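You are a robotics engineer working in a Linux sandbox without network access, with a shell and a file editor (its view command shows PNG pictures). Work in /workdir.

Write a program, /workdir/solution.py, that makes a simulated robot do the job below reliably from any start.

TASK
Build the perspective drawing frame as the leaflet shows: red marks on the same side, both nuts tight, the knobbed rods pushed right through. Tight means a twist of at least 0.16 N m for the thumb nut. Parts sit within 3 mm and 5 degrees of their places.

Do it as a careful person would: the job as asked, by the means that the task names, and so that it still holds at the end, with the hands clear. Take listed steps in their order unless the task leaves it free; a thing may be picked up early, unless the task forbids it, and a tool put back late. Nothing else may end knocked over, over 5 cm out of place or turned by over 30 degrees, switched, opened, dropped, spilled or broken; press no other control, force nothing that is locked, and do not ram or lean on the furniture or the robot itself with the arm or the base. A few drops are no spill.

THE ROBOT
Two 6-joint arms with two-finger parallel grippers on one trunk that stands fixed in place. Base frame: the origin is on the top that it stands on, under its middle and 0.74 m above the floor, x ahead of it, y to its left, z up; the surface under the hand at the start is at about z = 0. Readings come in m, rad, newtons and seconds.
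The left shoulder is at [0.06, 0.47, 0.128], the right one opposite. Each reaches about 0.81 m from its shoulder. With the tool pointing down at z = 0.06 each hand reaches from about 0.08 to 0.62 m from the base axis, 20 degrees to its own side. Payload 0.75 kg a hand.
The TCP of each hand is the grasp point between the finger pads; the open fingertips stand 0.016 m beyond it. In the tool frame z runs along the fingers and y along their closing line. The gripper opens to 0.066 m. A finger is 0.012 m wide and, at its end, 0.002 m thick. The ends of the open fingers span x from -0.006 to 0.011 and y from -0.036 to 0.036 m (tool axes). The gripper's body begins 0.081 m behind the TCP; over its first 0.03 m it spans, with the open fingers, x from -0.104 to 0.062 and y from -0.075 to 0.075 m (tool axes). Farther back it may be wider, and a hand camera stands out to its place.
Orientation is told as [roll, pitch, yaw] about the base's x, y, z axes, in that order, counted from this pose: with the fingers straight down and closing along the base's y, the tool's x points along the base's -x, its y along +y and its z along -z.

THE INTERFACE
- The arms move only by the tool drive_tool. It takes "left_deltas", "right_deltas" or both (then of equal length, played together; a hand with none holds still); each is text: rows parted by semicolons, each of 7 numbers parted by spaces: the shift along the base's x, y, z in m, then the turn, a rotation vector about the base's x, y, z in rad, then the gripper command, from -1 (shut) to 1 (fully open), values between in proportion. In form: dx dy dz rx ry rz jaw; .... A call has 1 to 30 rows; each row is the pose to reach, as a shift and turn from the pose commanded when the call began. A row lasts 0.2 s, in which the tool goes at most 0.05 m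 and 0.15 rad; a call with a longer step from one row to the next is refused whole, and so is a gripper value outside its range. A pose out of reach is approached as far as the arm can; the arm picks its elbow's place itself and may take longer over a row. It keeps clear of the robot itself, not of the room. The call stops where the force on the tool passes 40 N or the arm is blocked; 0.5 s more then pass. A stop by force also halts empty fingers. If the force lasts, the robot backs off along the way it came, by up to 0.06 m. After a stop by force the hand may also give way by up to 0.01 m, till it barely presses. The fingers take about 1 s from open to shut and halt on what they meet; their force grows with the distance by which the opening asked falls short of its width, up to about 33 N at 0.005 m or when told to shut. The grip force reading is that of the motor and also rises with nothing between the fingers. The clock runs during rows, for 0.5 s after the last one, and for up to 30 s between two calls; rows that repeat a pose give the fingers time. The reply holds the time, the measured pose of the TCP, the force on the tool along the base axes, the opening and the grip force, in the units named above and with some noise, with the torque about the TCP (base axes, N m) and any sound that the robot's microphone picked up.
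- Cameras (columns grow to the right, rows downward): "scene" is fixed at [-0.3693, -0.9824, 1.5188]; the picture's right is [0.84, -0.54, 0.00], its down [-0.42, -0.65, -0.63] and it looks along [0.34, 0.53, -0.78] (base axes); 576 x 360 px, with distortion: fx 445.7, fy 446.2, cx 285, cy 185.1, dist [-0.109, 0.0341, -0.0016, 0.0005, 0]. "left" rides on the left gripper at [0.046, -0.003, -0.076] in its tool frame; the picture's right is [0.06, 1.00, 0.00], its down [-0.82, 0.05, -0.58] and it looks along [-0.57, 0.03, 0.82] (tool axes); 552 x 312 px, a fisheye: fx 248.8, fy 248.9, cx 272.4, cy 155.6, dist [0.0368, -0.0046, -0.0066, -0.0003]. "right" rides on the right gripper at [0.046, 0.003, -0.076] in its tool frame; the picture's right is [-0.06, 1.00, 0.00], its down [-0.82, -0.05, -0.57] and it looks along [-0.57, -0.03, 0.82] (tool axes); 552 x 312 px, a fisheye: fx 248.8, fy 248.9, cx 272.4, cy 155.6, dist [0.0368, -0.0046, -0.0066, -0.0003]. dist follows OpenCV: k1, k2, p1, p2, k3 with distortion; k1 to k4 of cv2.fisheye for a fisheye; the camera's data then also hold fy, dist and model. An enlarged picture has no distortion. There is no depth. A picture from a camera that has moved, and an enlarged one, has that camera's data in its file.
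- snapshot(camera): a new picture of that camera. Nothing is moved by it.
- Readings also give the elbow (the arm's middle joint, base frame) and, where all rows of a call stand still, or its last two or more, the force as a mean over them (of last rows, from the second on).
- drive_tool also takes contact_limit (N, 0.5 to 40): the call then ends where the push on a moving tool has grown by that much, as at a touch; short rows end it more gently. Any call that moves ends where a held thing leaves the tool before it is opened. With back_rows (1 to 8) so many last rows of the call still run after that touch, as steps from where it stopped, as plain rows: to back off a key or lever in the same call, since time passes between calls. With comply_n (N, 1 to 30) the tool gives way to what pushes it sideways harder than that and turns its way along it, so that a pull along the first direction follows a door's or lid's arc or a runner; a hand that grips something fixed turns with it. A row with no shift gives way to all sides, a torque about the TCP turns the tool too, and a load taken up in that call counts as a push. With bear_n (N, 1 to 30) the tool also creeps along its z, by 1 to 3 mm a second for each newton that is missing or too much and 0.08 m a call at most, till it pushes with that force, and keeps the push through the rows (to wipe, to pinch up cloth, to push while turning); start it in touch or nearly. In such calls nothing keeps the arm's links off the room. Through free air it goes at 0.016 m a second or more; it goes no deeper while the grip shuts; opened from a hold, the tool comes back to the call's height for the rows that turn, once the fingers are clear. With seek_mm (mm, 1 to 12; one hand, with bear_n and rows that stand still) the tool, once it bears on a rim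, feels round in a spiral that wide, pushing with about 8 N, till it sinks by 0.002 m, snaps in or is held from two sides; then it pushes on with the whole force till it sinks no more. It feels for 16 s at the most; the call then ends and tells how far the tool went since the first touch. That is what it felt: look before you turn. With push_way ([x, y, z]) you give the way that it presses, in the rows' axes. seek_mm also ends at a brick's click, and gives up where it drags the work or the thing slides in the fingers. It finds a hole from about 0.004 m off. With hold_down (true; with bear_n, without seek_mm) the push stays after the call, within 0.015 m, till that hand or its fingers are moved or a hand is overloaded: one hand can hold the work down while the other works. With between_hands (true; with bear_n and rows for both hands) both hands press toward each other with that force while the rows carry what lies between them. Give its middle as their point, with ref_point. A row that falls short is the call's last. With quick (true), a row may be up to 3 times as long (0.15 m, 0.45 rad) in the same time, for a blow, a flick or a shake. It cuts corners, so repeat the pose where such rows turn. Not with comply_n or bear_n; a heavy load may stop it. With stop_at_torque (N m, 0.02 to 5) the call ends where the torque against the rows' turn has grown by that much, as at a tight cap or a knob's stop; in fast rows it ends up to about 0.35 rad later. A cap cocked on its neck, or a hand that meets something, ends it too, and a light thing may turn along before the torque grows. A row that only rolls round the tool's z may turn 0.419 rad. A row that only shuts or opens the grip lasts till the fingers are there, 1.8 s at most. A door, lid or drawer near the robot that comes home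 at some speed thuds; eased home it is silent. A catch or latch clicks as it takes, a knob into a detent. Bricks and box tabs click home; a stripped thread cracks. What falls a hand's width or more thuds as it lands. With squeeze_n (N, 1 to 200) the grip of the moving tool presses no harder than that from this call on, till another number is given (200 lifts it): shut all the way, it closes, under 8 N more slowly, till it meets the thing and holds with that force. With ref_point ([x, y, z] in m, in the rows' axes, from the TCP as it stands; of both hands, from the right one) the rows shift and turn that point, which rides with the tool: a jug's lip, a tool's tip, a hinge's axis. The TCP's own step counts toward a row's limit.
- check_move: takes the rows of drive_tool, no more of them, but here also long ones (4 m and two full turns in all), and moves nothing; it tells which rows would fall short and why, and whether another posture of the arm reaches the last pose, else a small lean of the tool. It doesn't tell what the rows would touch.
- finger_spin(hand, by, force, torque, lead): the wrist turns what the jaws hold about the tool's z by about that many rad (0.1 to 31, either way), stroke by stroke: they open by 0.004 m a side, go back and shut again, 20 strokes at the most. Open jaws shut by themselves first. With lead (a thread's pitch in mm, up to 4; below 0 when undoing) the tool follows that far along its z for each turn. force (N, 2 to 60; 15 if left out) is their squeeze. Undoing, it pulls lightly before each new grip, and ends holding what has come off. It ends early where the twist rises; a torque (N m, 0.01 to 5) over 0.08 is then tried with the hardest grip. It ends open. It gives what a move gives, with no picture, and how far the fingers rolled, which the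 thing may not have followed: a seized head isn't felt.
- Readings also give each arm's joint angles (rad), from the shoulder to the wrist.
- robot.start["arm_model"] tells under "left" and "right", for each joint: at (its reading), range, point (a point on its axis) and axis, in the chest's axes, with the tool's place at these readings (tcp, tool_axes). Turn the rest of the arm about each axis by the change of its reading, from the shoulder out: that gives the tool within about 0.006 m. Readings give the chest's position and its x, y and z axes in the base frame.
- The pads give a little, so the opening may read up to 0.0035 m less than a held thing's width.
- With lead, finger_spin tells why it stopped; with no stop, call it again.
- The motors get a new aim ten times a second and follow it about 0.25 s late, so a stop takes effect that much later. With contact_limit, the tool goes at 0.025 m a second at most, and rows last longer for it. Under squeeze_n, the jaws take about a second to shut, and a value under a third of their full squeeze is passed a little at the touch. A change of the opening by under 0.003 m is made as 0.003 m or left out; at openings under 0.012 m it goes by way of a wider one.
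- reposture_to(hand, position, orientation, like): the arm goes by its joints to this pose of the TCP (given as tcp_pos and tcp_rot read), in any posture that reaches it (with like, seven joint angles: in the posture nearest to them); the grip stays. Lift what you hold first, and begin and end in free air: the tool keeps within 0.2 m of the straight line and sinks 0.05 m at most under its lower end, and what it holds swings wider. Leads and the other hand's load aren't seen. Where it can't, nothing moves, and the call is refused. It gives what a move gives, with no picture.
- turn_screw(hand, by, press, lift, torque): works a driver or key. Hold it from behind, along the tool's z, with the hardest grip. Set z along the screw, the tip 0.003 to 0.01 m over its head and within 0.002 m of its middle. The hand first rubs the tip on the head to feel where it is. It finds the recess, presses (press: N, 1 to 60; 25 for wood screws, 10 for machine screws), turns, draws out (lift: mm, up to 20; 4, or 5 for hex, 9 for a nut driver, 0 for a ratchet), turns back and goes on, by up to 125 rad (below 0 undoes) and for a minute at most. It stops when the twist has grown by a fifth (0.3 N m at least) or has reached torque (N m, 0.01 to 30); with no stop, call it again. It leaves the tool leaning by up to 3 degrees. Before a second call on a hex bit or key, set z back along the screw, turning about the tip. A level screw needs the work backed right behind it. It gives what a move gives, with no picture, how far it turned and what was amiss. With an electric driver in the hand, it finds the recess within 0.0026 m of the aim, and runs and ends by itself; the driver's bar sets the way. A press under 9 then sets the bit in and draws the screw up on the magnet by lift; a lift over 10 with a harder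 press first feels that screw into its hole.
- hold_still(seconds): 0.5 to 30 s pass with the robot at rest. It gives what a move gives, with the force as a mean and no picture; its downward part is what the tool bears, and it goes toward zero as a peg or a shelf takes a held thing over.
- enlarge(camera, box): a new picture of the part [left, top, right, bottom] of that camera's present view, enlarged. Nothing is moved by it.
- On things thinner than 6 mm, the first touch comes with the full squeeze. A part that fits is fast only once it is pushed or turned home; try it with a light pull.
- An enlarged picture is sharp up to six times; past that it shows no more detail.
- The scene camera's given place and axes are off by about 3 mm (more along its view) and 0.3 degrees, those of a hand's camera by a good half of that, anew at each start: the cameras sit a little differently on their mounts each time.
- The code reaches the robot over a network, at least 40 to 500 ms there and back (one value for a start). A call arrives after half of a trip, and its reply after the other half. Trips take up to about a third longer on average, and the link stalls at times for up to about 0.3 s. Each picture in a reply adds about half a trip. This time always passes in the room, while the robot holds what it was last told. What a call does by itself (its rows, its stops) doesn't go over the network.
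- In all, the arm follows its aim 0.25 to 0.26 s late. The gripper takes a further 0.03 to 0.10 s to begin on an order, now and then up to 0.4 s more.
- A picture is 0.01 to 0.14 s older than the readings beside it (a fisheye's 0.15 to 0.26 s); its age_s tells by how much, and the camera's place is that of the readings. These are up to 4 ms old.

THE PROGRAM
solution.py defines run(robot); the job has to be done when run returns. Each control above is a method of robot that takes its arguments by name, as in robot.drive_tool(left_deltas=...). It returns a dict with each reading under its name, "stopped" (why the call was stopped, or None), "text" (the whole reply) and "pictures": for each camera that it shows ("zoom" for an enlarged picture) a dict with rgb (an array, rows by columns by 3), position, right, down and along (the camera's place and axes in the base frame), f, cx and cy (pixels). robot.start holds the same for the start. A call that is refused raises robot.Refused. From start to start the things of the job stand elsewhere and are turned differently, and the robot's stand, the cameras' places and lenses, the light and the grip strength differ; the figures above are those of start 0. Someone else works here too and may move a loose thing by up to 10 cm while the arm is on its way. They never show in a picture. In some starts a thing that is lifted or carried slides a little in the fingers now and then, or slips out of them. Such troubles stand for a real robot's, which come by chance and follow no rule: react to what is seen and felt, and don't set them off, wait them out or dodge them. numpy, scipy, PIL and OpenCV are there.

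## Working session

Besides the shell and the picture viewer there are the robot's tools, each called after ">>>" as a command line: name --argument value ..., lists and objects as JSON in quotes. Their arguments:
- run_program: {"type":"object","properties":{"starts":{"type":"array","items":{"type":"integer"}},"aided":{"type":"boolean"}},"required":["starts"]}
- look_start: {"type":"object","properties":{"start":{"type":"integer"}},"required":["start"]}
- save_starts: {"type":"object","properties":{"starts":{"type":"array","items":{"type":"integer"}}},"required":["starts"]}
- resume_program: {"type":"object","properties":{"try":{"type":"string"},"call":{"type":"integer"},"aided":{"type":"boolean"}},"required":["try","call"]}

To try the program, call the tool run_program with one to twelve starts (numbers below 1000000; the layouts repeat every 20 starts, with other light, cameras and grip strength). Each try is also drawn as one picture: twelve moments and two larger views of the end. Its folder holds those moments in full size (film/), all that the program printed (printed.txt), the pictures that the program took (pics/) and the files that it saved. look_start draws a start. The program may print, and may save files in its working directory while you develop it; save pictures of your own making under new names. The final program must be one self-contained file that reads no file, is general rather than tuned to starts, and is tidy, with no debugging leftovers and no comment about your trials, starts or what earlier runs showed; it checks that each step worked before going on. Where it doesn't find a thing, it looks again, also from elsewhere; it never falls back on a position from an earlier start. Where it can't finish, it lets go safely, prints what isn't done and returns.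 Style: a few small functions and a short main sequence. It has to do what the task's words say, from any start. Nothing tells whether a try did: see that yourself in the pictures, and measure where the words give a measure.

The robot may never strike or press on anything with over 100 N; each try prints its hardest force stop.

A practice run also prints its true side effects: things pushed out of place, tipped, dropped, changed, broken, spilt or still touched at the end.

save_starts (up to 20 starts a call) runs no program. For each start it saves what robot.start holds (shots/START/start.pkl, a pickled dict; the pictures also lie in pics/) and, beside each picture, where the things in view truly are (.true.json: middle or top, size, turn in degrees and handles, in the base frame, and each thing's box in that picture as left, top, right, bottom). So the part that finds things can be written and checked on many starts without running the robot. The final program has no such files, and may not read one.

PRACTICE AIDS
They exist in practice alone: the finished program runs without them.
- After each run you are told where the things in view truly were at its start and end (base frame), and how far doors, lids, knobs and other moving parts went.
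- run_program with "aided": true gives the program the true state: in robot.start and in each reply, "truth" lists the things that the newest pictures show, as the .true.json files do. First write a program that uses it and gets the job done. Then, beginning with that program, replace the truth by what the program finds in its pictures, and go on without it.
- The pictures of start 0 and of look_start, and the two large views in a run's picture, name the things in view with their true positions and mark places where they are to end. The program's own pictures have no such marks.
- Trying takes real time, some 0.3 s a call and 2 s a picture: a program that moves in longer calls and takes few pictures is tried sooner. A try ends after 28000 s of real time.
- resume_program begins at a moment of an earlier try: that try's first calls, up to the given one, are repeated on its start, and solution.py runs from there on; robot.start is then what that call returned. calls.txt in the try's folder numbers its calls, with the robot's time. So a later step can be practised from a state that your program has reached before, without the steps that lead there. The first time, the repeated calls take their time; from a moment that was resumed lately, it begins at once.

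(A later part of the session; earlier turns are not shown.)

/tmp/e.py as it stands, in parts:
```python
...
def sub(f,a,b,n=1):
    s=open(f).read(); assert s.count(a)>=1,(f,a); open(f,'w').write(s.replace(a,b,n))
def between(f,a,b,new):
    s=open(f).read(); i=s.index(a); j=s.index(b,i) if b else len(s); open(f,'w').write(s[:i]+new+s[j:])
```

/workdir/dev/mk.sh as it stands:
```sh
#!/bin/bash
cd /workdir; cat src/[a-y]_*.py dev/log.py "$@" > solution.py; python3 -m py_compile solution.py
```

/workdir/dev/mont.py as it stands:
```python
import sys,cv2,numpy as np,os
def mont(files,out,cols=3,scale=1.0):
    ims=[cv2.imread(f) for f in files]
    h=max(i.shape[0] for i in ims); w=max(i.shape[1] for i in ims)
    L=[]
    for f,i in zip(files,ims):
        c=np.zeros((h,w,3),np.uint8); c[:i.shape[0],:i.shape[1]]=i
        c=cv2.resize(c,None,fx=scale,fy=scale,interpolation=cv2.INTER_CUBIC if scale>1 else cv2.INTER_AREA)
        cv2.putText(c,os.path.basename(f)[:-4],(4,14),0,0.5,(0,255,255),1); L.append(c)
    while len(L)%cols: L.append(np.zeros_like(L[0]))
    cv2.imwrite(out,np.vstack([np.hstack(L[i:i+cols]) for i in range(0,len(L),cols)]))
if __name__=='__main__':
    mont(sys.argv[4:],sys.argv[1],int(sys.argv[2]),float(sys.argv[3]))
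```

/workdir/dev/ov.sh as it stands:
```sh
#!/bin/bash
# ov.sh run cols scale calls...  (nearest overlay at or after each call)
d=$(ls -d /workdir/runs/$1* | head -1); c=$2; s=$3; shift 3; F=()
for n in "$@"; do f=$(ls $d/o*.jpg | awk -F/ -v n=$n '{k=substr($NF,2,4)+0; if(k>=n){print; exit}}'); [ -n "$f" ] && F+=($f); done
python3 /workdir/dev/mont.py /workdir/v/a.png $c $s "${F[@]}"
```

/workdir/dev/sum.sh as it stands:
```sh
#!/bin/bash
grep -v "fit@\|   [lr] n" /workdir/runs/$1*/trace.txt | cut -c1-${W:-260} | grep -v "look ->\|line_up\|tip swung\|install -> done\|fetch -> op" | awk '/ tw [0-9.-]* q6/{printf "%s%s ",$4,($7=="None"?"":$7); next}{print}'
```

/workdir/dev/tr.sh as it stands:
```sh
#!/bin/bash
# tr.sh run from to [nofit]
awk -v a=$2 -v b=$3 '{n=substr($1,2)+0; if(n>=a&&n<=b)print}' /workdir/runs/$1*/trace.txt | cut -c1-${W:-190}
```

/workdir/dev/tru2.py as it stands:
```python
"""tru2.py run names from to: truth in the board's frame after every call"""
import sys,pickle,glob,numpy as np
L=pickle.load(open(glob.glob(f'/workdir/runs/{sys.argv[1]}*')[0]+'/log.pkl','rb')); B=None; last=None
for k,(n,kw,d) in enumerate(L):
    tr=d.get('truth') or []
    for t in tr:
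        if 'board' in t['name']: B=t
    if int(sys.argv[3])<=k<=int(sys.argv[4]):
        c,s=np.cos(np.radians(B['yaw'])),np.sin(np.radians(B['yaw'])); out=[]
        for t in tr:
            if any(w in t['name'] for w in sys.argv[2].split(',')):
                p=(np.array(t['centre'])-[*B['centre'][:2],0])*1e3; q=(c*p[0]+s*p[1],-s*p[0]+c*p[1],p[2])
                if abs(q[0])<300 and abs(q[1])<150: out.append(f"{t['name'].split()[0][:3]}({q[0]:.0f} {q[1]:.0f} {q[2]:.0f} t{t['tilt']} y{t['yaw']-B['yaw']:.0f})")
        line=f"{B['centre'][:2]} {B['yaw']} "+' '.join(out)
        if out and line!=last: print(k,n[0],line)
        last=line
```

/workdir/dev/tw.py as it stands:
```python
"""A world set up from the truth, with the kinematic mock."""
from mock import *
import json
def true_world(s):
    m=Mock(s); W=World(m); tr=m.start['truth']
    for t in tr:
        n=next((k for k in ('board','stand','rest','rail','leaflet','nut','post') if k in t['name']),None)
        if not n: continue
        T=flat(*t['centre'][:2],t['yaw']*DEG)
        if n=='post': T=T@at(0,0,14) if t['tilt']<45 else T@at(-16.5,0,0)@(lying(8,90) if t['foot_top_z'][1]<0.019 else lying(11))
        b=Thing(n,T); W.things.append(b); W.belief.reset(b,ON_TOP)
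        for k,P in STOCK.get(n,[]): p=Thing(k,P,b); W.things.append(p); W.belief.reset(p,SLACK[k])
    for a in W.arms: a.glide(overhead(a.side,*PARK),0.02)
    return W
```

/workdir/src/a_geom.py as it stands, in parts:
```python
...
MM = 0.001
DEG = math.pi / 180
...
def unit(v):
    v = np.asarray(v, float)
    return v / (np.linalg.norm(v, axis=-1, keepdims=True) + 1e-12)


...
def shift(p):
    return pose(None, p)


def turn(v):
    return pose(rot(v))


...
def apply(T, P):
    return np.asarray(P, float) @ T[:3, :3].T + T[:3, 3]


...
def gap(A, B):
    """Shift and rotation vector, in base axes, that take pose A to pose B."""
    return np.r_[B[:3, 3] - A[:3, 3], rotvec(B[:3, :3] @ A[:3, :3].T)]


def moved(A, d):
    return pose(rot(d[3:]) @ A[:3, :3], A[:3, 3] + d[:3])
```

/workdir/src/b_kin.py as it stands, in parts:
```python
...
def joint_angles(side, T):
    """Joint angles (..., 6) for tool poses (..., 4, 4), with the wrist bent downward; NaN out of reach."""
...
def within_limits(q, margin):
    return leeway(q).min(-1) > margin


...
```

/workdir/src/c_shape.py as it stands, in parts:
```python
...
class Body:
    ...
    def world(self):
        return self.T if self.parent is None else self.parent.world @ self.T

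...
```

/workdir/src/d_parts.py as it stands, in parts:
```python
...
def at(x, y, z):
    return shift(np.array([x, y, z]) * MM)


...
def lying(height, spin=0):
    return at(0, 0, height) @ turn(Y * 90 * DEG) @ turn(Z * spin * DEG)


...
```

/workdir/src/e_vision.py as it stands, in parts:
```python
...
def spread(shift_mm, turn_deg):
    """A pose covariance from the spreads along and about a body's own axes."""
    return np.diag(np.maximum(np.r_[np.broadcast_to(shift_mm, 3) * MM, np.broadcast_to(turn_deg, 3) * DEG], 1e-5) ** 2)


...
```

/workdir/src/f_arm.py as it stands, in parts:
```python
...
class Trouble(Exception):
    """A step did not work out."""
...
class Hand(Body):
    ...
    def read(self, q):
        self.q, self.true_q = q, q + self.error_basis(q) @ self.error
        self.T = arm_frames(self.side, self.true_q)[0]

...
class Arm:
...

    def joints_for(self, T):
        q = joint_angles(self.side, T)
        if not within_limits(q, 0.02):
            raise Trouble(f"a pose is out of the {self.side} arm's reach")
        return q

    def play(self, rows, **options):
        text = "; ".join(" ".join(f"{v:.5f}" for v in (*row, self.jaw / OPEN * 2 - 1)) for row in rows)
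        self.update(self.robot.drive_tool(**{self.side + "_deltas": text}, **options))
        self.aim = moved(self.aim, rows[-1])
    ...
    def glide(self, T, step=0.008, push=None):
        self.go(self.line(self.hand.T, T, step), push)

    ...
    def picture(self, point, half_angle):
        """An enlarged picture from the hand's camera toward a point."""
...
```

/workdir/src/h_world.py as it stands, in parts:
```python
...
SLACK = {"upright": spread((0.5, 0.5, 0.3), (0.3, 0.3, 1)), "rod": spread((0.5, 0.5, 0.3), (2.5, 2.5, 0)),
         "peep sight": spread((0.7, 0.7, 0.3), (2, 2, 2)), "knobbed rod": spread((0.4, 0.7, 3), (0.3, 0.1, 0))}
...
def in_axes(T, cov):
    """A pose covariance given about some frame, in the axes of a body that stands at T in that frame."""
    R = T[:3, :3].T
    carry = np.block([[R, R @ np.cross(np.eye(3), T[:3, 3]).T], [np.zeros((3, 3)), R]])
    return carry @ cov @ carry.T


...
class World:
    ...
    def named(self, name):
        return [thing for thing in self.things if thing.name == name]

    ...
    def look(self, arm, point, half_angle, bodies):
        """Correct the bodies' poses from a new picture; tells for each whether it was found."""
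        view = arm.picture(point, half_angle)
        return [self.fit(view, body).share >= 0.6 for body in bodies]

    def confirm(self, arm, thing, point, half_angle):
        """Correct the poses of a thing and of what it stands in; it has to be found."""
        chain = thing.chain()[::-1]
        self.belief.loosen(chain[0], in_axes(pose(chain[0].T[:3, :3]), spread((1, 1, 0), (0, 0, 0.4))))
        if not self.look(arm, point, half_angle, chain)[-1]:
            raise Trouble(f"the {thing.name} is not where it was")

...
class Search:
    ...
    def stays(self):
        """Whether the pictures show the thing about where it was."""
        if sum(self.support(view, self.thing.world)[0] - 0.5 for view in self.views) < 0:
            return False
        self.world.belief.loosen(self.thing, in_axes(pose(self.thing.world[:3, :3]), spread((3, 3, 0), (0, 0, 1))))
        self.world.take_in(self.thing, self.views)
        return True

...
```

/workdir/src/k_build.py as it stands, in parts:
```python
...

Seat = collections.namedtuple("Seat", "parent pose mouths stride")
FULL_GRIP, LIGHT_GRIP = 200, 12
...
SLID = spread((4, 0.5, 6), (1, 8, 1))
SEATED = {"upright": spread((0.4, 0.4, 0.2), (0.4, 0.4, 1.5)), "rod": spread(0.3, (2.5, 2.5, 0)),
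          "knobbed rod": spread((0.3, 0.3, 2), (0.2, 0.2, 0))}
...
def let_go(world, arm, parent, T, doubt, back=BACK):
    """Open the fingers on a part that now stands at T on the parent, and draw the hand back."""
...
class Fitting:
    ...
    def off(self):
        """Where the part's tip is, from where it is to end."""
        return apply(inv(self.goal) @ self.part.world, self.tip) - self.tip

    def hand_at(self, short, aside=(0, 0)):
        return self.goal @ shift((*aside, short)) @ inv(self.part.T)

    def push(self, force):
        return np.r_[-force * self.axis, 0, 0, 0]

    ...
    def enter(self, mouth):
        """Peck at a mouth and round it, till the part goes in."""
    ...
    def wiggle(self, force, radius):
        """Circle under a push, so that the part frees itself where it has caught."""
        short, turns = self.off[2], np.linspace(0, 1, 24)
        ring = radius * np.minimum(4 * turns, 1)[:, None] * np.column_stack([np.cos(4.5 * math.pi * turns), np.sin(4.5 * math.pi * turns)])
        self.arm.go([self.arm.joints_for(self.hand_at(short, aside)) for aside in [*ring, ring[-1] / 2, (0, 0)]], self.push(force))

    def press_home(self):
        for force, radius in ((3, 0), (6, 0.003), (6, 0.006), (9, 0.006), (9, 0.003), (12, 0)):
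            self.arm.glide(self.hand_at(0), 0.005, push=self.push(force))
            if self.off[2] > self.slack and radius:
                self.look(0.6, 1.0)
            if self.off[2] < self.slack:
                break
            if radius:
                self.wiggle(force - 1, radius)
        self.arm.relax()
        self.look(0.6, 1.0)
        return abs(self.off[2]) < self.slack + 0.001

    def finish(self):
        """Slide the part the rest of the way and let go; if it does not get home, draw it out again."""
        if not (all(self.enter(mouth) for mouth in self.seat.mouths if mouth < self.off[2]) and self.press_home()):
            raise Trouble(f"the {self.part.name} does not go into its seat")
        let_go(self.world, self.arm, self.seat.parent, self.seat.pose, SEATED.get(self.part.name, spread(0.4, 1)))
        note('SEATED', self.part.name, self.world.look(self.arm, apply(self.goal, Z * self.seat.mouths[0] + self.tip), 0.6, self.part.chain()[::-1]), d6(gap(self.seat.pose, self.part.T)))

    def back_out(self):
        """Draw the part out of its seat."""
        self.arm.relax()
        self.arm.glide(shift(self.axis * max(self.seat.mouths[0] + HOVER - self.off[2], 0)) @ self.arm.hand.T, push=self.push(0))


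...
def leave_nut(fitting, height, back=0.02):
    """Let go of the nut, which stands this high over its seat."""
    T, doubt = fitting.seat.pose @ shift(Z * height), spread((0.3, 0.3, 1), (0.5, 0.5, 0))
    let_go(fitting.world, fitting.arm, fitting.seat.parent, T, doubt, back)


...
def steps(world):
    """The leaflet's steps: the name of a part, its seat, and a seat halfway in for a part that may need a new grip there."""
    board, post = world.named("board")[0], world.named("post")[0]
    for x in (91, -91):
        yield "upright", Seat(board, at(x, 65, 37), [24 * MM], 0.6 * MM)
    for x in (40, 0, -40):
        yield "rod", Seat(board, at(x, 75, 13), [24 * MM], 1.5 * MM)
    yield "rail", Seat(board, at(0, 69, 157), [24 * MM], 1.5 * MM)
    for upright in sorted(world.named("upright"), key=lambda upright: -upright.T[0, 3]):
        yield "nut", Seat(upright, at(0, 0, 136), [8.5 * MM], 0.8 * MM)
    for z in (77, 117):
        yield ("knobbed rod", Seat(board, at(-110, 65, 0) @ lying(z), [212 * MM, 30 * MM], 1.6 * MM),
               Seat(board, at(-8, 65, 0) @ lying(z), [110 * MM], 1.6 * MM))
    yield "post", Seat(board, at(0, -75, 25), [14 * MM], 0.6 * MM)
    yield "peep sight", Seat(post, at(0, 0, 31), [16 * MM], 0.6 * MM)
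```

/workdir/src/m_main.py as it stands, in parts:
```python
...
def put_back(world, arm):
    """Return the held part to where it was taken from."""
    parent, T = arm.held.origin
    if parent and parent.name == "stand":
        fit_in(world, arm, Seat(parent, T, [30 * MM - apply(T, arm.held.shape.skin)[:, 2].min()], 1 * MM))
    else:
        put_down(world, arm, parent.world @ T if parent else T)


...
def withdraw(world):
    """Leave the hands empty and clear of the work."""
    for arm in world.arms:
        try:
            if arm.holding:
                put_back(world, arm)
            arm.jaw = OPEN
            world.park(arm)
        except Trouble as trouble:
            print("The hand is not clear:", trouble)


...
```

```bash
cd /workdir; python3 dev/tru2.py 025_start211 peep,post 625 662 | cut -c1-200; W=170 dev/tr.sh 025_start211 617 662 | grep -v "x0 moved" | grep -v "fit@.*\(board\|upright\|rail\|rod\|nut\)"
```

```text
625 d [0.218, 0.038] -94.0 sig(-1 -76 42 t0 y180) pee(-192 18 82 t0 y5)
626 d [0.218, 0.038] -94.0 sig(-1 -76 42 t0 y180) pee(-2 -76 131 t1 y0)
627 d [0.218, 0.038] -94.0 sig(-1 -76 42 t0 y180) pee(-2 -76 130 t1 y0)
629 d [0.218, 0.038] -94.0 sig(-1 -76 42 t0 y180) pee(-2 -74 105 t0 y0)
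630 e [0.218, 0.038] -94.0 sig(-1 -76 42 t0 y180) pee(-2 -74 104 t0 y0)
631 d [0.218, 0.038] -94.0 sig(-1 -76 42 t0 y180) pee(-1 -76 104 t0 y0)
633 d [0.218, 0.038] -94.0 sig(-1 -76 42 t0 y180) pee(-1 -75 94 t1 y0)
634 d [0.218, 0.038] -94.0 sig(-1 -75 41 t0 y180) pee(-1 -75 85 t0 y0)
636 e [0.218, 0.038] -94.0 sig(0 -75 41 t0 y180) pee(0 -75 85 t0 y0)
637 d [0.218, 0.038] -94.0 sig(-1 -75 41 t0 y180) pee(-1 -75 85 t1 y0)
638 d [0.218, 0.038] -94.0 sig(-1 -75 41 t1 y180) pee(0 -75 85 t1 y0)
639 e [0.218, 0.038] -94.0 sig(-1 -75 42 t1 y180) pee(0 -75 85 t1 y0)
640 d [0.218, 0.038] -94.0 sig(0 -75 41 t0 y180) pee(1 -75 86 t3 y0)
641 d [0.218, 0.038] -94.0 sig(0 -75 41 t1 y180) pee(1 -75 85 t3 y0)
643 d [0.218, 0.038] -94.0 sig(0 -75 42 t1 y180) pee(0 -76 85 t1 y0)
644 d [0.218, 0.038] -94.0 sig(0 -75 41 t1 y180) pee(0 -76 85 t1 y0)
645 d [0.218, 0.038] -94.0 sig(0 -75 42 t1 y180) pee(1 -76 85 t1 y0)
648 d [0.218, 0.038] -94.0 sig(0 -75 42 t0 y180) pee(0 -75 85 t0 y0)
[617 1437s] install ===== peep sight
[617 1437s] fetch peep sight (246.8 228.5 46.5) yaw -88.3 z (0.0 -0.0 1.0) by left tilt 16 w 5 cost 0.8 cpu 143
[619 1447s]    l n37 to (246.3 244.2 116.9) miss (2.6 -2.2 3.6)(-0.9 -0.3 -0.5) F(0.2 -0.6 2.3) op 23.4  
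[620 1447s]    fit@620 stand 1.00x145 moved (4.0 -2.2 0.4)(-0.1 -0.2 0.1) 
[620 1447s]    fit@620 peep sight 0.93x43 moved (0.2 -0.1 0.0)(0.1 0.3 -0.1) 
[621 1450s]    l n9 to (248.7 237.4 97.7) miss (-1.2 -0.1 -1.1)(0.1 0.1 0.0) F(-0.5 -0.7 2.9) op 23.4  
[622 1450s]    fit@622 stand 1.00x39 moved (-0.2 0.1 -0.1)(0.0 0.0 0.1) 
[622 1450s]    fit@622 peep sight 0.82x88 moved (-0.1 -0.4 -0.0)(0.4 0.2 -0.1) 
[623 1454s]    l n15 to (248.8 227.3 64.0) miss (1.4 -1.0 -0.0)(0.2 -0.2 0.3) F(0.6 -1.3 1.6) op 23.4  
[624 1456s] fetch -> opening 4.6
[625 1458s]    l n7 to (249.2 225.2 104.1) miss (-0.1 -0.2 -1.0)(0.2 0.4 0.0) F(-0.3 0.1 -3.8) op 4.6  
[627 1467s]    l n30 to (141.6 40.5 151.9) miss (-1.1 1.5 0.1)(-0.1 -0.4 -0.1) F(0.5 -1.4 1.5) op 4.6  
[628 1467s]    fit@628 post 1.00x96 moved (0.0 0.1 0.0)(0.0 0.0 -0.1) 
[628 1467s]    fit@628 peep sight 1.00x70 moved (0.1 0.3 0.5)(-0.4 -0.2 0.0) 
[628 1467s] look -> True off (-0.0 -0.2 46.7)(0.7 -0.7 -0.1)
[629 1470s]    l n9 to (141.4 39.9 125.4) miss (1.1 0.6 1.6)(0.1 -0.1 0.2) F(0.1 -0.6 2.2) op 4.6  
[629 1470s] line_up -> (-0.8 1.2 21.6)
[630 1470s]    fit@630 post 0.99x89 moved (-0.1 -0.2 0.1)(-0.0 -0.0 -0.0) 
[630 1470s]    fit@630 peep sight 0.96x70 moved (0.0 0.0 0.1)(0.1 0.0 0.1) 
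[630 1470s] look -> True off (-1.0 1.4 21.4)(0.1 0.3 0.3)
[631 1473s]    l n8 to (141.4 39.9 125.3) miss (-0.1 0.0 0.3)(0.2 0.0 0.3) F(0.6 0.5 2.5) op 4.6  
[631 1473s] line_up -> (-0.2 -0.1 20.3)
[632 1473s]    fit@632 post 1.00x176 moved (-0.0 -0.1 -0.1)(0.0 0.1 -0.0) 
[632 1473s]    fit@632 peep sight 0.91x121 moved (0.1 0.2 0.5)(0.4 -0.1 -0.0) 
[632 1473s] look -> True off (-0.7 -0.1 20.9)(0.2 0.6 0.3)
[633 1477s]    l n14 to (141.4 39.7 115.8) miss (0.4 0.5 0.1)(-0.2 0.1 -0.2) F(0.4 -0.9 1.8) op 4.6 push 
[633 1477s] peck peep sight (-0.3 0.3 0.1)
[633 1477s] enter -> 16 True (-0.3 0.3 11.1)
[634 1479s]    l n4 to (141.4 39.6 104.8) miss (0.4 -0.1 2.0)(-0.3 0.1 -0.1) F(0.3 0.7 10.0) op 4.6 push 
[635 1480s]    l n2 to (141.4 39.6 104.8) miss (0.3 -0.5 2.0)(-0.5 0.0 0.1) F(0.3 2.0 13.2) op 4.6 push 
[636 1480s]    fit@636 post 0.93x98 moved (0.1 -0.3 0.2)(-0.0 -0.0 -0.0) 
[636 1480s]    fit@636 peep sight 0.86x58 moved (-0.1 0.0 0.1)(0.0 0.2 0.0) 
[636 1480s] look -> True off (0.7 0.2 2.0)(-0.2 -0.5 0.2)
[636 1480s] wiggle (5, 0.003) at (0.7 0.2 2.0)
[637 1487s]    l n26 to (141.5 39.6 106.8) miss (0.2 -0.4 0.1)(-0.5 0.2 -0.2) F(2.1 -6.7 5.1) op 4.6 push 
[638 1489s]    l n2 to (141.5 39.6 104.7) miss (0.1 -1.0 1.9)(-0.7 0.1 0.1) F(-0.4 1.5 11.0) op 4.6 push 
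[639 1489s]    fit@639 post 0.78x99 moved (0.3 -0.0 0.0)(-0.0 -0.0 -0.0) 
[639 1489s]    fit@639 peep sight 0.92x60 moved (-0.2 0.6 0.1)(0.2 0.5 -0.2) 
[639 1489s] look -> True off (1.0 -0.5 2.0)(-0.5 -0.5 -0.1)
[639 1489s] wiggle (5, 0.006) at (1.0 -0.5 2.0)
[640 1495s]    l n26 to (141.6 39.1 106.6) miss (-0.0 -1.6 -0.2)(-0.3 0.0 -0.1) F(1.1 -5.6 4.4) op 4.6 push 
[641 1497s]    l n2 to (141.6 39.1 104.6) miss (-0.4 -1.9 1.7)(-0.6 -0.1 0.0) F(-0.1 -2.5 13.5) op 4.6 push 
[642 1497s]    fit@642 post 0.86x93 moved (0.3 -0.2 0.1)(-0.0 -0.0 -0.0) 
[642 1497s]    fit@642 peep sight 0.90x60 moved (-0.0 0.1 0.6)(0.1 0.2 -0.1) 
[642 1497s] look -> True off (2.2 -0.3 2.3)(-0.1 -0.5 -0.1)
[642 1497s] wiggle (8, 0.006) at (2.2 -0.3 2.3)
[643 1504s]    l n26 to (141.7 39.0 106.3) miss (-0.4 -0.5 -1.1)(-0.2 -0.1 0.3) F(0.9 -4.5 7.2) op 4.6 push 
[644 1505s]    l n2 to (141.7 39.0 104.1) miss (-0.6 -0.7 0.8)(-0.4 0.2 -0.1) F(-1.2 2.0 13.9) op 4.6 push 
[645 1506s]    l n1 to (141.1 38.3 104.8) miss (0.2 -0.8 0.4)(-0.3 -0.1 -0.1) F(0.2 -2.5 5.6) op 4.6 push 
[646 1506s]    fit@646 post 0.63x89 moved (0.2 -0.0 0.0)(-0.0 -0.0 0.0) 
[646 1506s]    fit@646 peep sight 0.93x61 moved (-0.1 0.2 0.8)(0.2 0.1 -0.1) 
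[646 1506s] look -> True off (1.8 -0.7 1.9)(-0.2 -0.5 -0.4)
[646 1506s] press_home -> True (1.8 -0.7 1.9)
[647 1508s]    l n1 to (141.2 37.5 105.2) miss (0.1 0.1 0.0)(-0.0 0.0 -0.1) F(0.7 -1.5 3.5) op 4.6 push 
[649 1512s]    l n8 to (141.8 53.8 157.7) miss (-0.2 1.0 -1.4)(0.0 -0.2 0.0) F(-0.1 0.4 -2.8) op 22.7  
[650 1512s]    fit@650 post 0.92x66 moved (0.3 -0.1 -0.0)(-0.0 -0.0 0.0) 
[650 1512s]    fit@650 peep sight 0.90x40 moved (0.0 -0.0 0.0)(0.0 0.1 0.2) 
[650 1512s] SEATED peep sight [np.True_, np.True_, np.True_] (0.0 -0.0 0.0)(-0.1 0.0 0.2)
[650 1512s] install -> done
[651 1513s] true_up =====
[652 1520s]    l n27 to (200.0 420.0 290.0) miss (0.4 -0.1 2.4)(0.2 0.0 -0.5) F(1.4 -1.1 2.6) op 22.7  
[653 1528s]    r n29 to (199.7 -99.1 194.5) miss (12.3 1.2 3.8)(1.3 -1.2 -2.0) F(0.6 0.8 2.4) op 66.1  
[654 1528s]    fit@654 peep sight 0.17x2 moved (-0.2 -0.0 0.2)(0.0 -0.2 0.1) REJECTED
[655 1535s]    r n26 to (200.0 -420.0 290.0) miss (-3.8 -1.0 -1.6)(-0.6 -0.0 -0.8) F(1.3 0.2 1.9) op 66.1  
[656 1542s]    l n28 to (213.7 157.1 191.8) miss (2.7 2.5 -0.3)(-0.6 0.3 0.9) F(0.4 -0.2 1.9) op 65.8  
[657 1542s]    fit@657 peep sight 0.29x7 moved (0.3 -0.1 -0.0)(0.1 0.3 -0.1) REJECTED
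[657 1542s]    fit@657 post 0.73x33 moved (0.2 -0.1 0.4)(0.1 0.2 0.0) 
[658 1550s]    l n28 to (200.0 420.0 290.0) miss (-1.1 -0.2 -0.2)(0.1 0.1 -1.2) F(-0.1 0.1 -2.6) op 65.8  
[660 1559s]    r n30 to (142.6 -26.3 149.1) miss (10.0 2.5 -2.2)(-0.4 0.2 -0.7) F(-0.8 -3.7 -0.5) op 66.1  
[661 1559s]    fit@661 peep sight 0.82x53 moved (-0.4 -0.5 0.1)(0.4 -0.4 0.1) 
[661 1559s]    fit@661 post 0.93x73 moved (0.1 -0.1 -0.6)(0.2 0.1 0.0) 
[661 1559s] INSPECT upr(-0.1 0.2 0.1) upr(0.1 0.2 0.0) rod(-0.6 -0.0 -0.0) rod(-0.7 0.1 -0.0) rod(-0.4 0.4 0.0) pee(0.2 -0.3 0.8) kno(0.2 0.1 -0.1) kno(0.5 0.5 -0.2) rai(
```

```bash
cd /workdir; grep -l "SEATED knobbed rod \[np.True_, np.False" runs/02*/trace.txt; W=150 dev/sum.sh 025_start200 | awk '{n=substr($1,2)+0; if(n>=565)print}' | cut -c1-170 | head -50
```

```text
runs/025_start200/trace.txt
[565 1540s] put_down (406.5 -285.9 20.4)
[598 1616s] install ===== knobbed rod
[598 1616s] fetch knobbed rod (381.9 -422.7 20.7) yaw 80.9 z (-0.2 -1.0 -0.0) by right tilt -70 w 5 cost 1.9 cpu 229
[615 1659s] peck knobbed rod (2.5 -0.5 0.0)
[615 1659s] enter -> 110 True (2.5 -0.5 103.0)
[618 1666s] press_home -> True (-3.0 -1.1 -3.9)
[622 1672s] SEATED knobbed rod [np.True_, np.False_] (0.0 0.0 0.0)(0.0 0.0 0.0)
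[622 1672s] push_home knobbed rod
[622 1672s] fetch knobbed rod (262.4 -181.2 77.3) yaw -37.6 z (-0.2 -1.0 0.0) by right tilt -53 w 15 cost 2.7 cpu 230
[624 1677s] TROUBLE in fetch the knobbed rod is not where it was
[624 1677s] TROUBLE in push_home the knobbed rod is not where it was
[624 1677s] TROUBLE in install the knobbed rod is not where it was
[624 1677s] recover keep=True
[651 1740s] install ===== knobbed rod
[651 1740s] push_home knobbed rod
[651 1740s] fetch knobbed rod (257.6 -179.9 77.2) yaw 77.0 z (-0.2 -1.0 -0.0) by right tilt -53 w 15 cost 2.7 cpu 233
[653 1745s] TROUBLE in fetch the knobbed rod is not where it was
[653 1745s] TROUBLE in push_home the knobbed rod is not where it was
[653 1745s] TROUBLE in install the knobbed rod is not where it was
[653 1745s] recover keep=False
[680 1806s] install ===== knobbed rod
[680 1806s] push_home knobbed rod
[680 1806s] fetch knobbed rod (258.4 -180.2 77.2) yaw 76.9 z (-0.2 -1.0 -0.0) by right tilt -53 w 15 cost 2.7 cpu 236
[682 1811s] TROUBLE in fetch the knobbed rod is not where it was
[682 1811s] TROUBLE in push_home the knobbed rod is not where it was
[682 1811s] TROUBLE in install the knobbed rod is not where it was
[683 1817s] cpu 235.966751219
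```

```bash
cd /workdir; python3 dev/tru2.py 025_start200 knobbed 608 626 | cut -c1-200; W=170 dev/tr.sh 025_start200 614 625 | grep -v "x0 moved"; dev/ov.sh 025_start200 2 0.7 618 622 624 653
```

```text
608 d [0.223, -0.037] -100.0 kno(247 65 79 t91 y147)
610 d [0.223, -0.037] -100.0 kno(226 61 79 t89 y36)
611 d [0.223, -0.037] -100.0 kno(224 63 79 t89 y24)
613 d [0.223, -0.037] -100.0 kno(226 63 78 t89 y22)
614 e [0.223, -0.037] -100.0 kno(226 63 78 t89 y23)
615 d [0.223, -0.037] -100.0 kno(211 61 78 t90 y111)
616 d [0.223, -0.037] -100.0 kno(105 62 80 t90 y69)
617 d [0.223, -0.037] -100.0 kno(104 62 80 t90 y74)
618 e [0.223, -0.037] -100.0 kno(104 62 80 t90 y75)
620 d [0.223, -0.037] -100.0 kno(105 63 76 t95 y181)
[614 1654s]    fit@614 board 1.00x34 moved (-0.0 -0.0 -0.0)(-0.0 -0.0 0.0) 
[614 1654s]    fit@614 upright 0.87x144 moved (-0.2 -0.0 0.3)(0.0 -0.1 0.0) 
[614 1654s]    fit@614 knobbed rod 0.98x70 moved (-0.1 -0.3 0.3)(0.0 -0.0 0.0) 
[614 1654s]    tip swung (0.1 -0.4 -3.8)
[614 1654s]    fit@614 knobbed rod 0.89x70 moved (0.1 -0.1 0.1)(0.0 -0.1 -0.0) 
[614 1654s] look -> True off (3.6 0.7 119.1)(0.1 -1.3 0.1)
[615 1659s]    r n17 to (240.4 -292.3 90.8) miss (-0.5 0.2 -1.2)(-0.5 0.1 0.0) F(-2.4 -3.2 -2.4) op 3.7 push 
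[615 1659s] peck knobbed rod (2.5 -0.5 0.0)
[615 1659s] enter -> 110 True (2.5 -0.5 103.0)
[616 1665s]    r n22 to (260.2 -191.2 90.8) miss (-0.8 3.1 1.0)(0.5 -0.4 -0.1) F(-1.4 -5.0 -1.9) op 3.7 push 
[617 1666s]    r n1 to (259.5 -188.1 91.9) miss (0.3 0.8 -0.0)(0.1 -0.1 0.0) F(0.8 -2.7 -0.6) op 3.7 push 
[618 1666s]    fit@618 board 0.94x136 moved (0.3 -0.1 -0.3)(-0.0 -0.0 0.0) 
[618 1666s]    fit@618 upright 0.24x31 moved (-0.0 -0.0 0.1)(0.0 -0.0 -0.0) REJECTED
[618 1666s]    fit@618 knobbed rod 0.92x38 moved (-0.1 0.0 -0.1)(0.1 0.1 -0.1) 
[618 1666s] look -> True off (-3.0 -1.1 -3.9)(0.2 0.7 0.2)
[618 1666s] press_home -> True (-3.0 -1.1 -3.9)
[619 1668s]    r n1 to (259.5 -187.2 92.0) miss (0.1 0.2 0.0)(0.1 -0.1 -0.0) F(0.1 -2.3 -1.2) op 3.7 push 
[621 1672s]    r n8 to (253.9 -204.7 143.4) miss (-1.3 3.0 0.8)(0.4 -0.4 -0.1) F(-1.4 -0.7 -2.4) op 21.7  
[622 1672s]    fit@622 board 0.98x202 moved (0.0 0.2 -0.3)(-0.0 -0.0 0.0) 
[622 1672s]    fit@622 knobbed rod 0.58x76 moved (-1.3 1.5 -0.1)(0.0 -0.0 -0.4) REJECTED
[622 1672s] SEATED knobbed rod [np.True_, np.False_] (0.0 0.0 0.0)(0.0 0.0 0.0)
[622 1672s] push_home knobbed rod
[622 1672s] fetch knobbed rod (262.4 -181.2 77.3) yaw -37.6 z (-0.2 -1.0 0.0) by right tilt -53 w 15 cost 2.7 cpu 230
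[623 1677s]    r n14 to (239.4 -298.0 131.0) miss (-1.4 -0.4 -1.0)(-0.1 0.7 0.7) F(3.0 2.4 0.3) op 32.8  
[624 1677s]    fit@624 board 0.99x192 moved (0.6 0.5 0.9)(0.1 -0.1 0.1) 
[624 1677s]    fit@624 knobbed rod 0.42x72 moved (-2.2 -3.4 -0.5)(0.2 -0.1 -0.5) REJECTED
[624 1677s] TROUBLE in fetch the knobbed rod is not where it was
[624 1677s] TROUBLE in push_home the knobbed rod is not where it was
[624 1677s] TROUBLE in install the knobbed rod is not where it was
[624 1677s] recover keep=True
[625 1680s]    l n2 to (198.6 422.7 290.3) miss (-0.3 0.0 0.1)(0.1 -0.1 0.0) F(0.5 0.4 1.5) op 39.4  
```

View /workdir/v/a.png

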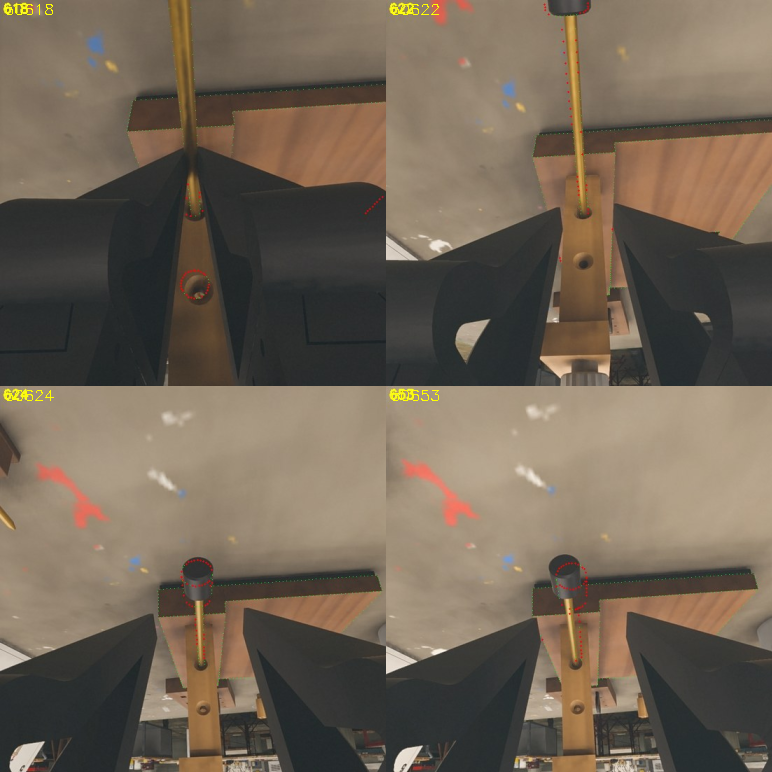

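```bash
cd /workdir; cat dev/e.py; cat > /tmp/ed.py <<'EOF'
exec(open('/workdir/dev/e.py').read())
sub('f_arm','''    def joints_for(self, T):
        q = joint_angles(self.side, T)
        if not within_limits(q, 0.02):
            raise Trouble(f"a pose is out of the {self.side} arm's reach")
        return q
''','''    def joints_for(self, T):
        """Joint angles for a pose; at a joint's limit, the hand stays up to six degrees nearer to its present turn."""
        back = unit(gap(T, self.hand.T)[3:]) * DEG
        for degrees in range(7):
            q = joint_angles(self.side, moved(T, np.r_[0, 0, 0, back * degrees]))
            if within_limits(q, 0.02):
                return q
        raise Trouble(f"a pose is out of the {self.side} arm's reach")
''')
sub('k_build','Seat = collections.namedtuple("Seat", "parent pose mouths stride")','Seat = collections.namedtuple("Seat", "parent pose mouths stride play")')
between('k_build','SEATED = {','PECKS = ','')
between('k_build','    def press_home(self):','    def back_out(self):','''    def press_home(self):
        """Push the part the rest of the way, freeing it where it catches; tells whether it is seen to be home."""
        for force, radius in ((3, 0), (5, 0), (6, 0.003), (6, 0.006), (9, 0.006), (9, 0.003), (12, 0)):
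            if radius:
                self.wiggle(force - 1, radius)
            self.arm.glide(self.hand_at(0), 0.005, push=self.push(force))
            self.look(0.6, 1.0)
            if self.off[2] < self.slack + 0.001 * (force > 3):
                return True
        return False

    def finish(self):
        """Bring the part home, let go, and see that it stays."""
        if not (all(self.enter(mouth) for mouth in self.seat.mouths if mouth < self.off[2]) and self.press_home()):
            raise Trouble(f"the {self.part.name} does not go into its seat")
        let_go(self.world, self.arm, self.seat.parent, self.seat.pose, self.seat.play)
        self.world.confirm(self.arm, self.part, self.part.middle, 0.6)

''')
sub('k_build','''    for x in (91, -91):
        yield "upright", Seat(board, at(x, 65, 37), [24 * MM], 0.6 * MM)
    for x in (40, 0, -40):
        yield "rod", Seat(board, at(x, 75, 13), [24 * MM], 1.5 * MM)
    yield "rail", Seat(board, at(0, 69, 157), [24 * MM], 1.5 * MM)
    for upright in sorted(world.named("upright"), key=lambda upright: -upright.T[0, 3]):
        yield "nut", Seat(upright, at(0, 0, 136), [8.5 * MM], 0.8 * MM)
    for z in (77, 117):
        yield ("knobbed rod", Seat(board, at(-110, 65, 0) @ lying(z), [212 * MM, 30 * MM], 1.6 * MM),
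               Seat(board, at(-8, 65, 0) @ lying(z), [110 * MM], 1.6 * MM))
    yield "post", Seat(board, at(0, -75, 25), [14 * MM], 0.6 * MM)
    yield "peep sight", Seat(post, at(0, 0, 31), [16 * MM], 0.6 * MM)''','''    sagging = in_axes(at(0, 0, -99), spread((0.4, 0.4, 4), (2, 4, 0)))
    for x in (91, -91):
        yield "upright", Seat(board, at(x, 65, 37), [24 * MM], 0.6 * MM, spread((0.4, 0.4, 0.2), (0.4, 0.4, 1.5)))
    for x in (40, 0, -40):
        yield "rod", Seat(board, at(x, 75, 13), [24 * MM], 1.5 * MM, spread(0.3, (2.5, 2.5, 0)))
    yield "rail", Seat(board, at(0, 69, 157), [24 * MM], 1.5 * MM, spread(0.4, 1))
    for upright in sorted(world.named("upright"), key=lambda upright: -upright.T[0, 3]):
        yield "nut", Seat(upright, at(0, 0, 136), [8.5 * MM], 0.8 * MM, spread((0.3, 0.3, 1), (0.5, 0.5, 0)))
    for z in (77, 117):
        yield ("knobbed rod", Seat(board, at(-110, 65, 0) @ lying(z), [212 * MM, 30 * MM], 1.6 * MM, spread((0.4, 0.4, 3), (0.2, 0.2, 0))),
               Seat(board, at(-8, 65, 0) @ lying(z), [110 * MM], 1.6 * MM, sagging))
    yield "post", Seat(board, at(0, -75, 25), [14 * MM], 0.6 * MM, spread(0.4, 1))
    yield "peep sight", Seat(post, at(0, 0, 31.8), [16 * MM], 0.6 * MM, spread(0.4, 1))''')
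sub('k_build','''    T, doubt = fitting.seat.pose @ shift(Z * height), spread((0.3, 0.3, 1), (0.5, 0.5, 0))
    let_go(fitting.world, fitting.arm, fitting.seat.parent, T, doubt, back)''','''    seat = fitting.seat
    let_go(fitting.world, fitting.arm, seat.parent, seat.pose @ shift(Z * height), seat.play, back)''')
sub('m_main','''[:, 2].min()], 1 * MM))''','''[:, 2].min()], 1 * MM, SLACK[arm.held.name]))''')
sub('m_main','''    except Trouble as trouble:
        print("Not done:", trouble)''','''    except (Trouble, robot.Refused) as trouble:
        print("Not done:", trouble)''')
EOF
python3 /tmp/ed.py; dev/mk.sh dev/trace.py; grep -n "def relax" -A4 src/f_arm.py
```

```text
import re
def sub(f,a,b,n=1):
    s=open(f).read(); assert s.count(a)>=1,(f,a); open(f,'w').write(s.replace(a,b,n))
def between(f,a,b,new):
    s=open(f).read(); i=s.index(a); j=s.index(b,i) if b else len(s); open(f,'w').write(s[:i]+new+s[j:])
192:    def relax(self):
193-        """Stop pressing on whatever the hand touches."""
194-        self.follow([self.hand.true_q], np.zeros(6))
195-
196-    def grip(self, width, **options):Traceback (most recent call last):
  File "/tmp/ed.py", line 2, in <module>
    sub('f_arm','''    def joints_for(self, T):
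    ~~~^^^^^^^^^^^^^^^^^^^^^^^^^^^^^^^^^^^^^^^^
            q = joint_angles(self.side, T)
            ^^^^^^^^^^^^^^^^^^^^^^^^^^^^^^
    ...<10 lines>...
            raise Trouble(f"a pose is out of the {self.side} arm's reach")
            ^^^^^^^^^^^^^^^^^^^^^^^^^^^^^^^^^^^^^^^^^^^^^^^^^^^^^^^^^^^^^^
    ''')
    ^^^^
  File "<string>", line 3, in sub
FileNotFoundError: [Errno 2] No such file or directory: 'f_arm'
```

```bash
cd /workdir; cat > dev/e.py <<'EOF'
import re
def _p(f): return f if '/' in f else f'/workdir/src/{f}.py'
def sub(f,a,b,n=1):
    f=_p(f); s=open(f).read(); assert s.count(a)>=1,(f,a); open(f,'w').write(s.replace(a,b,n))
def between(f,a,b,new):
    f=_p(f); s=open(f).read(); i=s.index(a); j=s.index(b,i) if b else len(s); open(f,'w').write(s[:i]+new+s[j:])
EOF
cat >> /tmp/ed.py <<'EOF'
sub('k_build','self.world.confirm(self.arm, self.part, self.part.middle, 0.6)','self.world.confirm(self.arm, self.part, self.entrance, 0.6)')
sub('k_build','''    @property
    def off(self):''','''    @property
    def entrance(self):
        return apply(self.goal, self.tip + Z * self.seat.mouths[0])

    @property
    def off(self):''')
sub('k_build','''        mouth = apply(self.goal, self.tip + Z * self.seat.mouths[0])
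        view = self.arm.picture(eye + unit(mouth - eye) + unit''','''        view = self.arm.picture(eye + unit(self.entrance - eye) + unit''')
EOF
python3 /tmp/ed.py; dev/mk.sh dev/trace.py; cat dev/p1.py; cat dev/sb.py
```

```text
from tw import *
import traceback
S.DROOP[:]=0; S.dead_band=lambda s,q:np.zeros(6); S.STIFFNESS[:]=1e9
S.World.look=lambda self,arm,p,h,b:[True]*len(b)
S.note=S.f1=S.d6=lambda *a:None
S.run_down=lambda f,h:S.leave_nut(f,0,S.BACK); S.look_at_held=lambda *a:True; S.Fitting.look=lambda *a:True; S.World.fit=lambda *a:type('F',(),dict(share=1,seen=100)); S.persist=lambda w,a,*k:a(w,*k)
f0=S.fetch; out=[]
def tilt(h): return round(math.copysign(angle(h.pose[:3,2],-Z),-h.pose[2,0])/DEG)
def fetch(W,part,c):
    W.robot.width=c.hold.width-0.002; out.append(f'{part.name[:3]}:{c.arm.side[0]}{tilt(c.hold)}/{c.cost:.1f}'); f0(W,part,c)
S.fetch=fetch
p0=S.put_down
def put_down(W,arm,goal): out.append(f'>({goal[0,3]*1e3:.0f},{goal[1,3]*1e3:.0f},{goal[2,3]*1e3:.0f})'); p0(W,arm,goal)
S.put_down=put_down
r0=Mock.reply
def reply(s):
    r=r0(s)
    for k in SIDE:
        if r[k+'_opening']<1e-4: r[k+'_opening']=getattr(s,'width') if 'width' in s.__dict__ else 0
    return r
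Mock.reply=reply
for s in map(int,sys.argv[1:]):
    W=true_world(s); out.clear(); t0=time.time()
    try:
        S.bring_board(W); b=W.named('board')[0].T; out.append(f'B({b[0,3]*1e3:.0f},{b[1,3]*1e3:.0f},{yaw_of(b)/DEG:.0f}) {time.time()-t0:.0f}s'); S.build(W); S.true_up(W); S.withdraw(W)
    except S.Trouble as e: out.append('TROUBLE '+str(e))
    except Exception: traceback.print_exc()
    print(s,' '.join(out),f'| {time.time()-t0:.0f}s sim {W.robot.time:.0f}',flush=True)
"""search benchmark: sb.py starts..."""
from rec import *
def bench(st):
    run=glob.glob(f'/workdir/runs/02[67]_start{st}')[0].split('/')[-1]
    R=Replay(run); W=S.World(R); t0=time.process_time(); msg=''
    def travel(arm,T):
        while R.k+1<len(R.log) and R.log[R.k+1][0]=='drive_tool': R.k+=1; [a.update(R.log[R.k][2]) for a in W.arms]
    W.travel=travel; W.park=lambda a:None
    for a in W.arms: a.rise=lambda h:None
    def survey(stations):
        views=[]
        for arm in W.arms:
            for station in stations:
                travel(arm,None); views.append(arm.picture(apply(arm.hand.T,0.3*Z),0.6)); W.fit(views[-1],arm.hand,0.7)
                while R.k+1<len(R.log) and R.log[R.k+1][0]=='enlarge': views.append(arm.picture(Z,0.6))
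        return views
    W.survey=survey; S.f1=lambda v:(v[:2]*1e3).round().astype(int).tolist(); S.note=lambda *a:os.environ.get('V') and a[1] in('nut','post') and print(*a)
    try: S.find_all(W)
    except BaseException as e: msg=repr(e)
    out=[]; T=truth(st)
    for t in W.things:
        if t.parent: continue
        key={'rail':'rail','post':'post','nut':'nut','board':'board','stand':'stand','rest':'rest','leaflet':'leaflet'}[t.name]
        c=(t.shape.skin.min(0)+t.shape.skin.max(0))/2; c=apply(t.world,c)
        tr=min((x for x in T if key in x['name']),key=lambda x:norm(np.array(x['centre'][:2])-c[:2]))
        dy=(yaw_of(t.world)/DEG-tr['yaw']+180)%360-180
        if t.name in('post',): dy=(dy+90)%180-90
        e=norm(np.array(tr['centre'])[:2]-c[:2])*1e3
        out.append(f"{t.name[:3]} {e:.0f}"+('' if t.name=='nut' else f"/{dy:.0f}")+(f" z{(c[2]-tr['centre'][2])*1e3:.0f}" if t.name=='post' else '')+('!!' if e>(25 if t.name=='leaflet' else 9) or (t.name not in('nut','post') and abs(dy)>6) else ''))
    print(st,f'calls {R.k} cpu {time.process_time()-t0:.0f}',' | '.join(out),msg,flush=True)
    return W
if __name__=='__main__':
    for st in sys.argv[1:]: bench(int(st))
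```

```bash
cd /workdir/dev; (OMP_NUM_THREADS=1 timeout 400 python3 p1.py 1 2>&1 | tail -12 | cut -c1-600) & sed -i 's/    W.survey=survey;/    W.survey=survey; S.Search.closer=lambda s,T:max(s.views,key=lambda v:s.support(v,T)[0]);/' sb.py; OMP_NUM_THREADS=1 timeout 400 python3 sb.py 221 222 2>&1 | tail; wait
```

```text
1 rai:r0/2.8 >(70,-150,0) B(213,30,-92) 5s upr:l16/0.5 upr:l0/0.0 rod:l8/0.1 rod:l0/0.0 rod:l0/0.0 rai:r-12/2.1 nut:r0/2.1 nut:r0/2.1 >(170,0,25) nut:l0/2.1 kno:r-60/5.6 kno:r-70/1.3 kno:r-45/2.1 pos:l0/0.1 pee:l16/0.5 | 42s sim 766
221 calls 26 cpu 45 boa 6/-0 | sta 4/0 | res 8/-0 | rai 7/-0 | lea 4/-1 | nut 9 | nut 8 | pos 4/0 z-1 
222 calls 26 cpu 46 boa 3/0 | sta 1/-0 | res 5/0 | rai 3/0 | lea 4/-0 | nut 5 | nut 6 | pos 6/-2 z-1 
```

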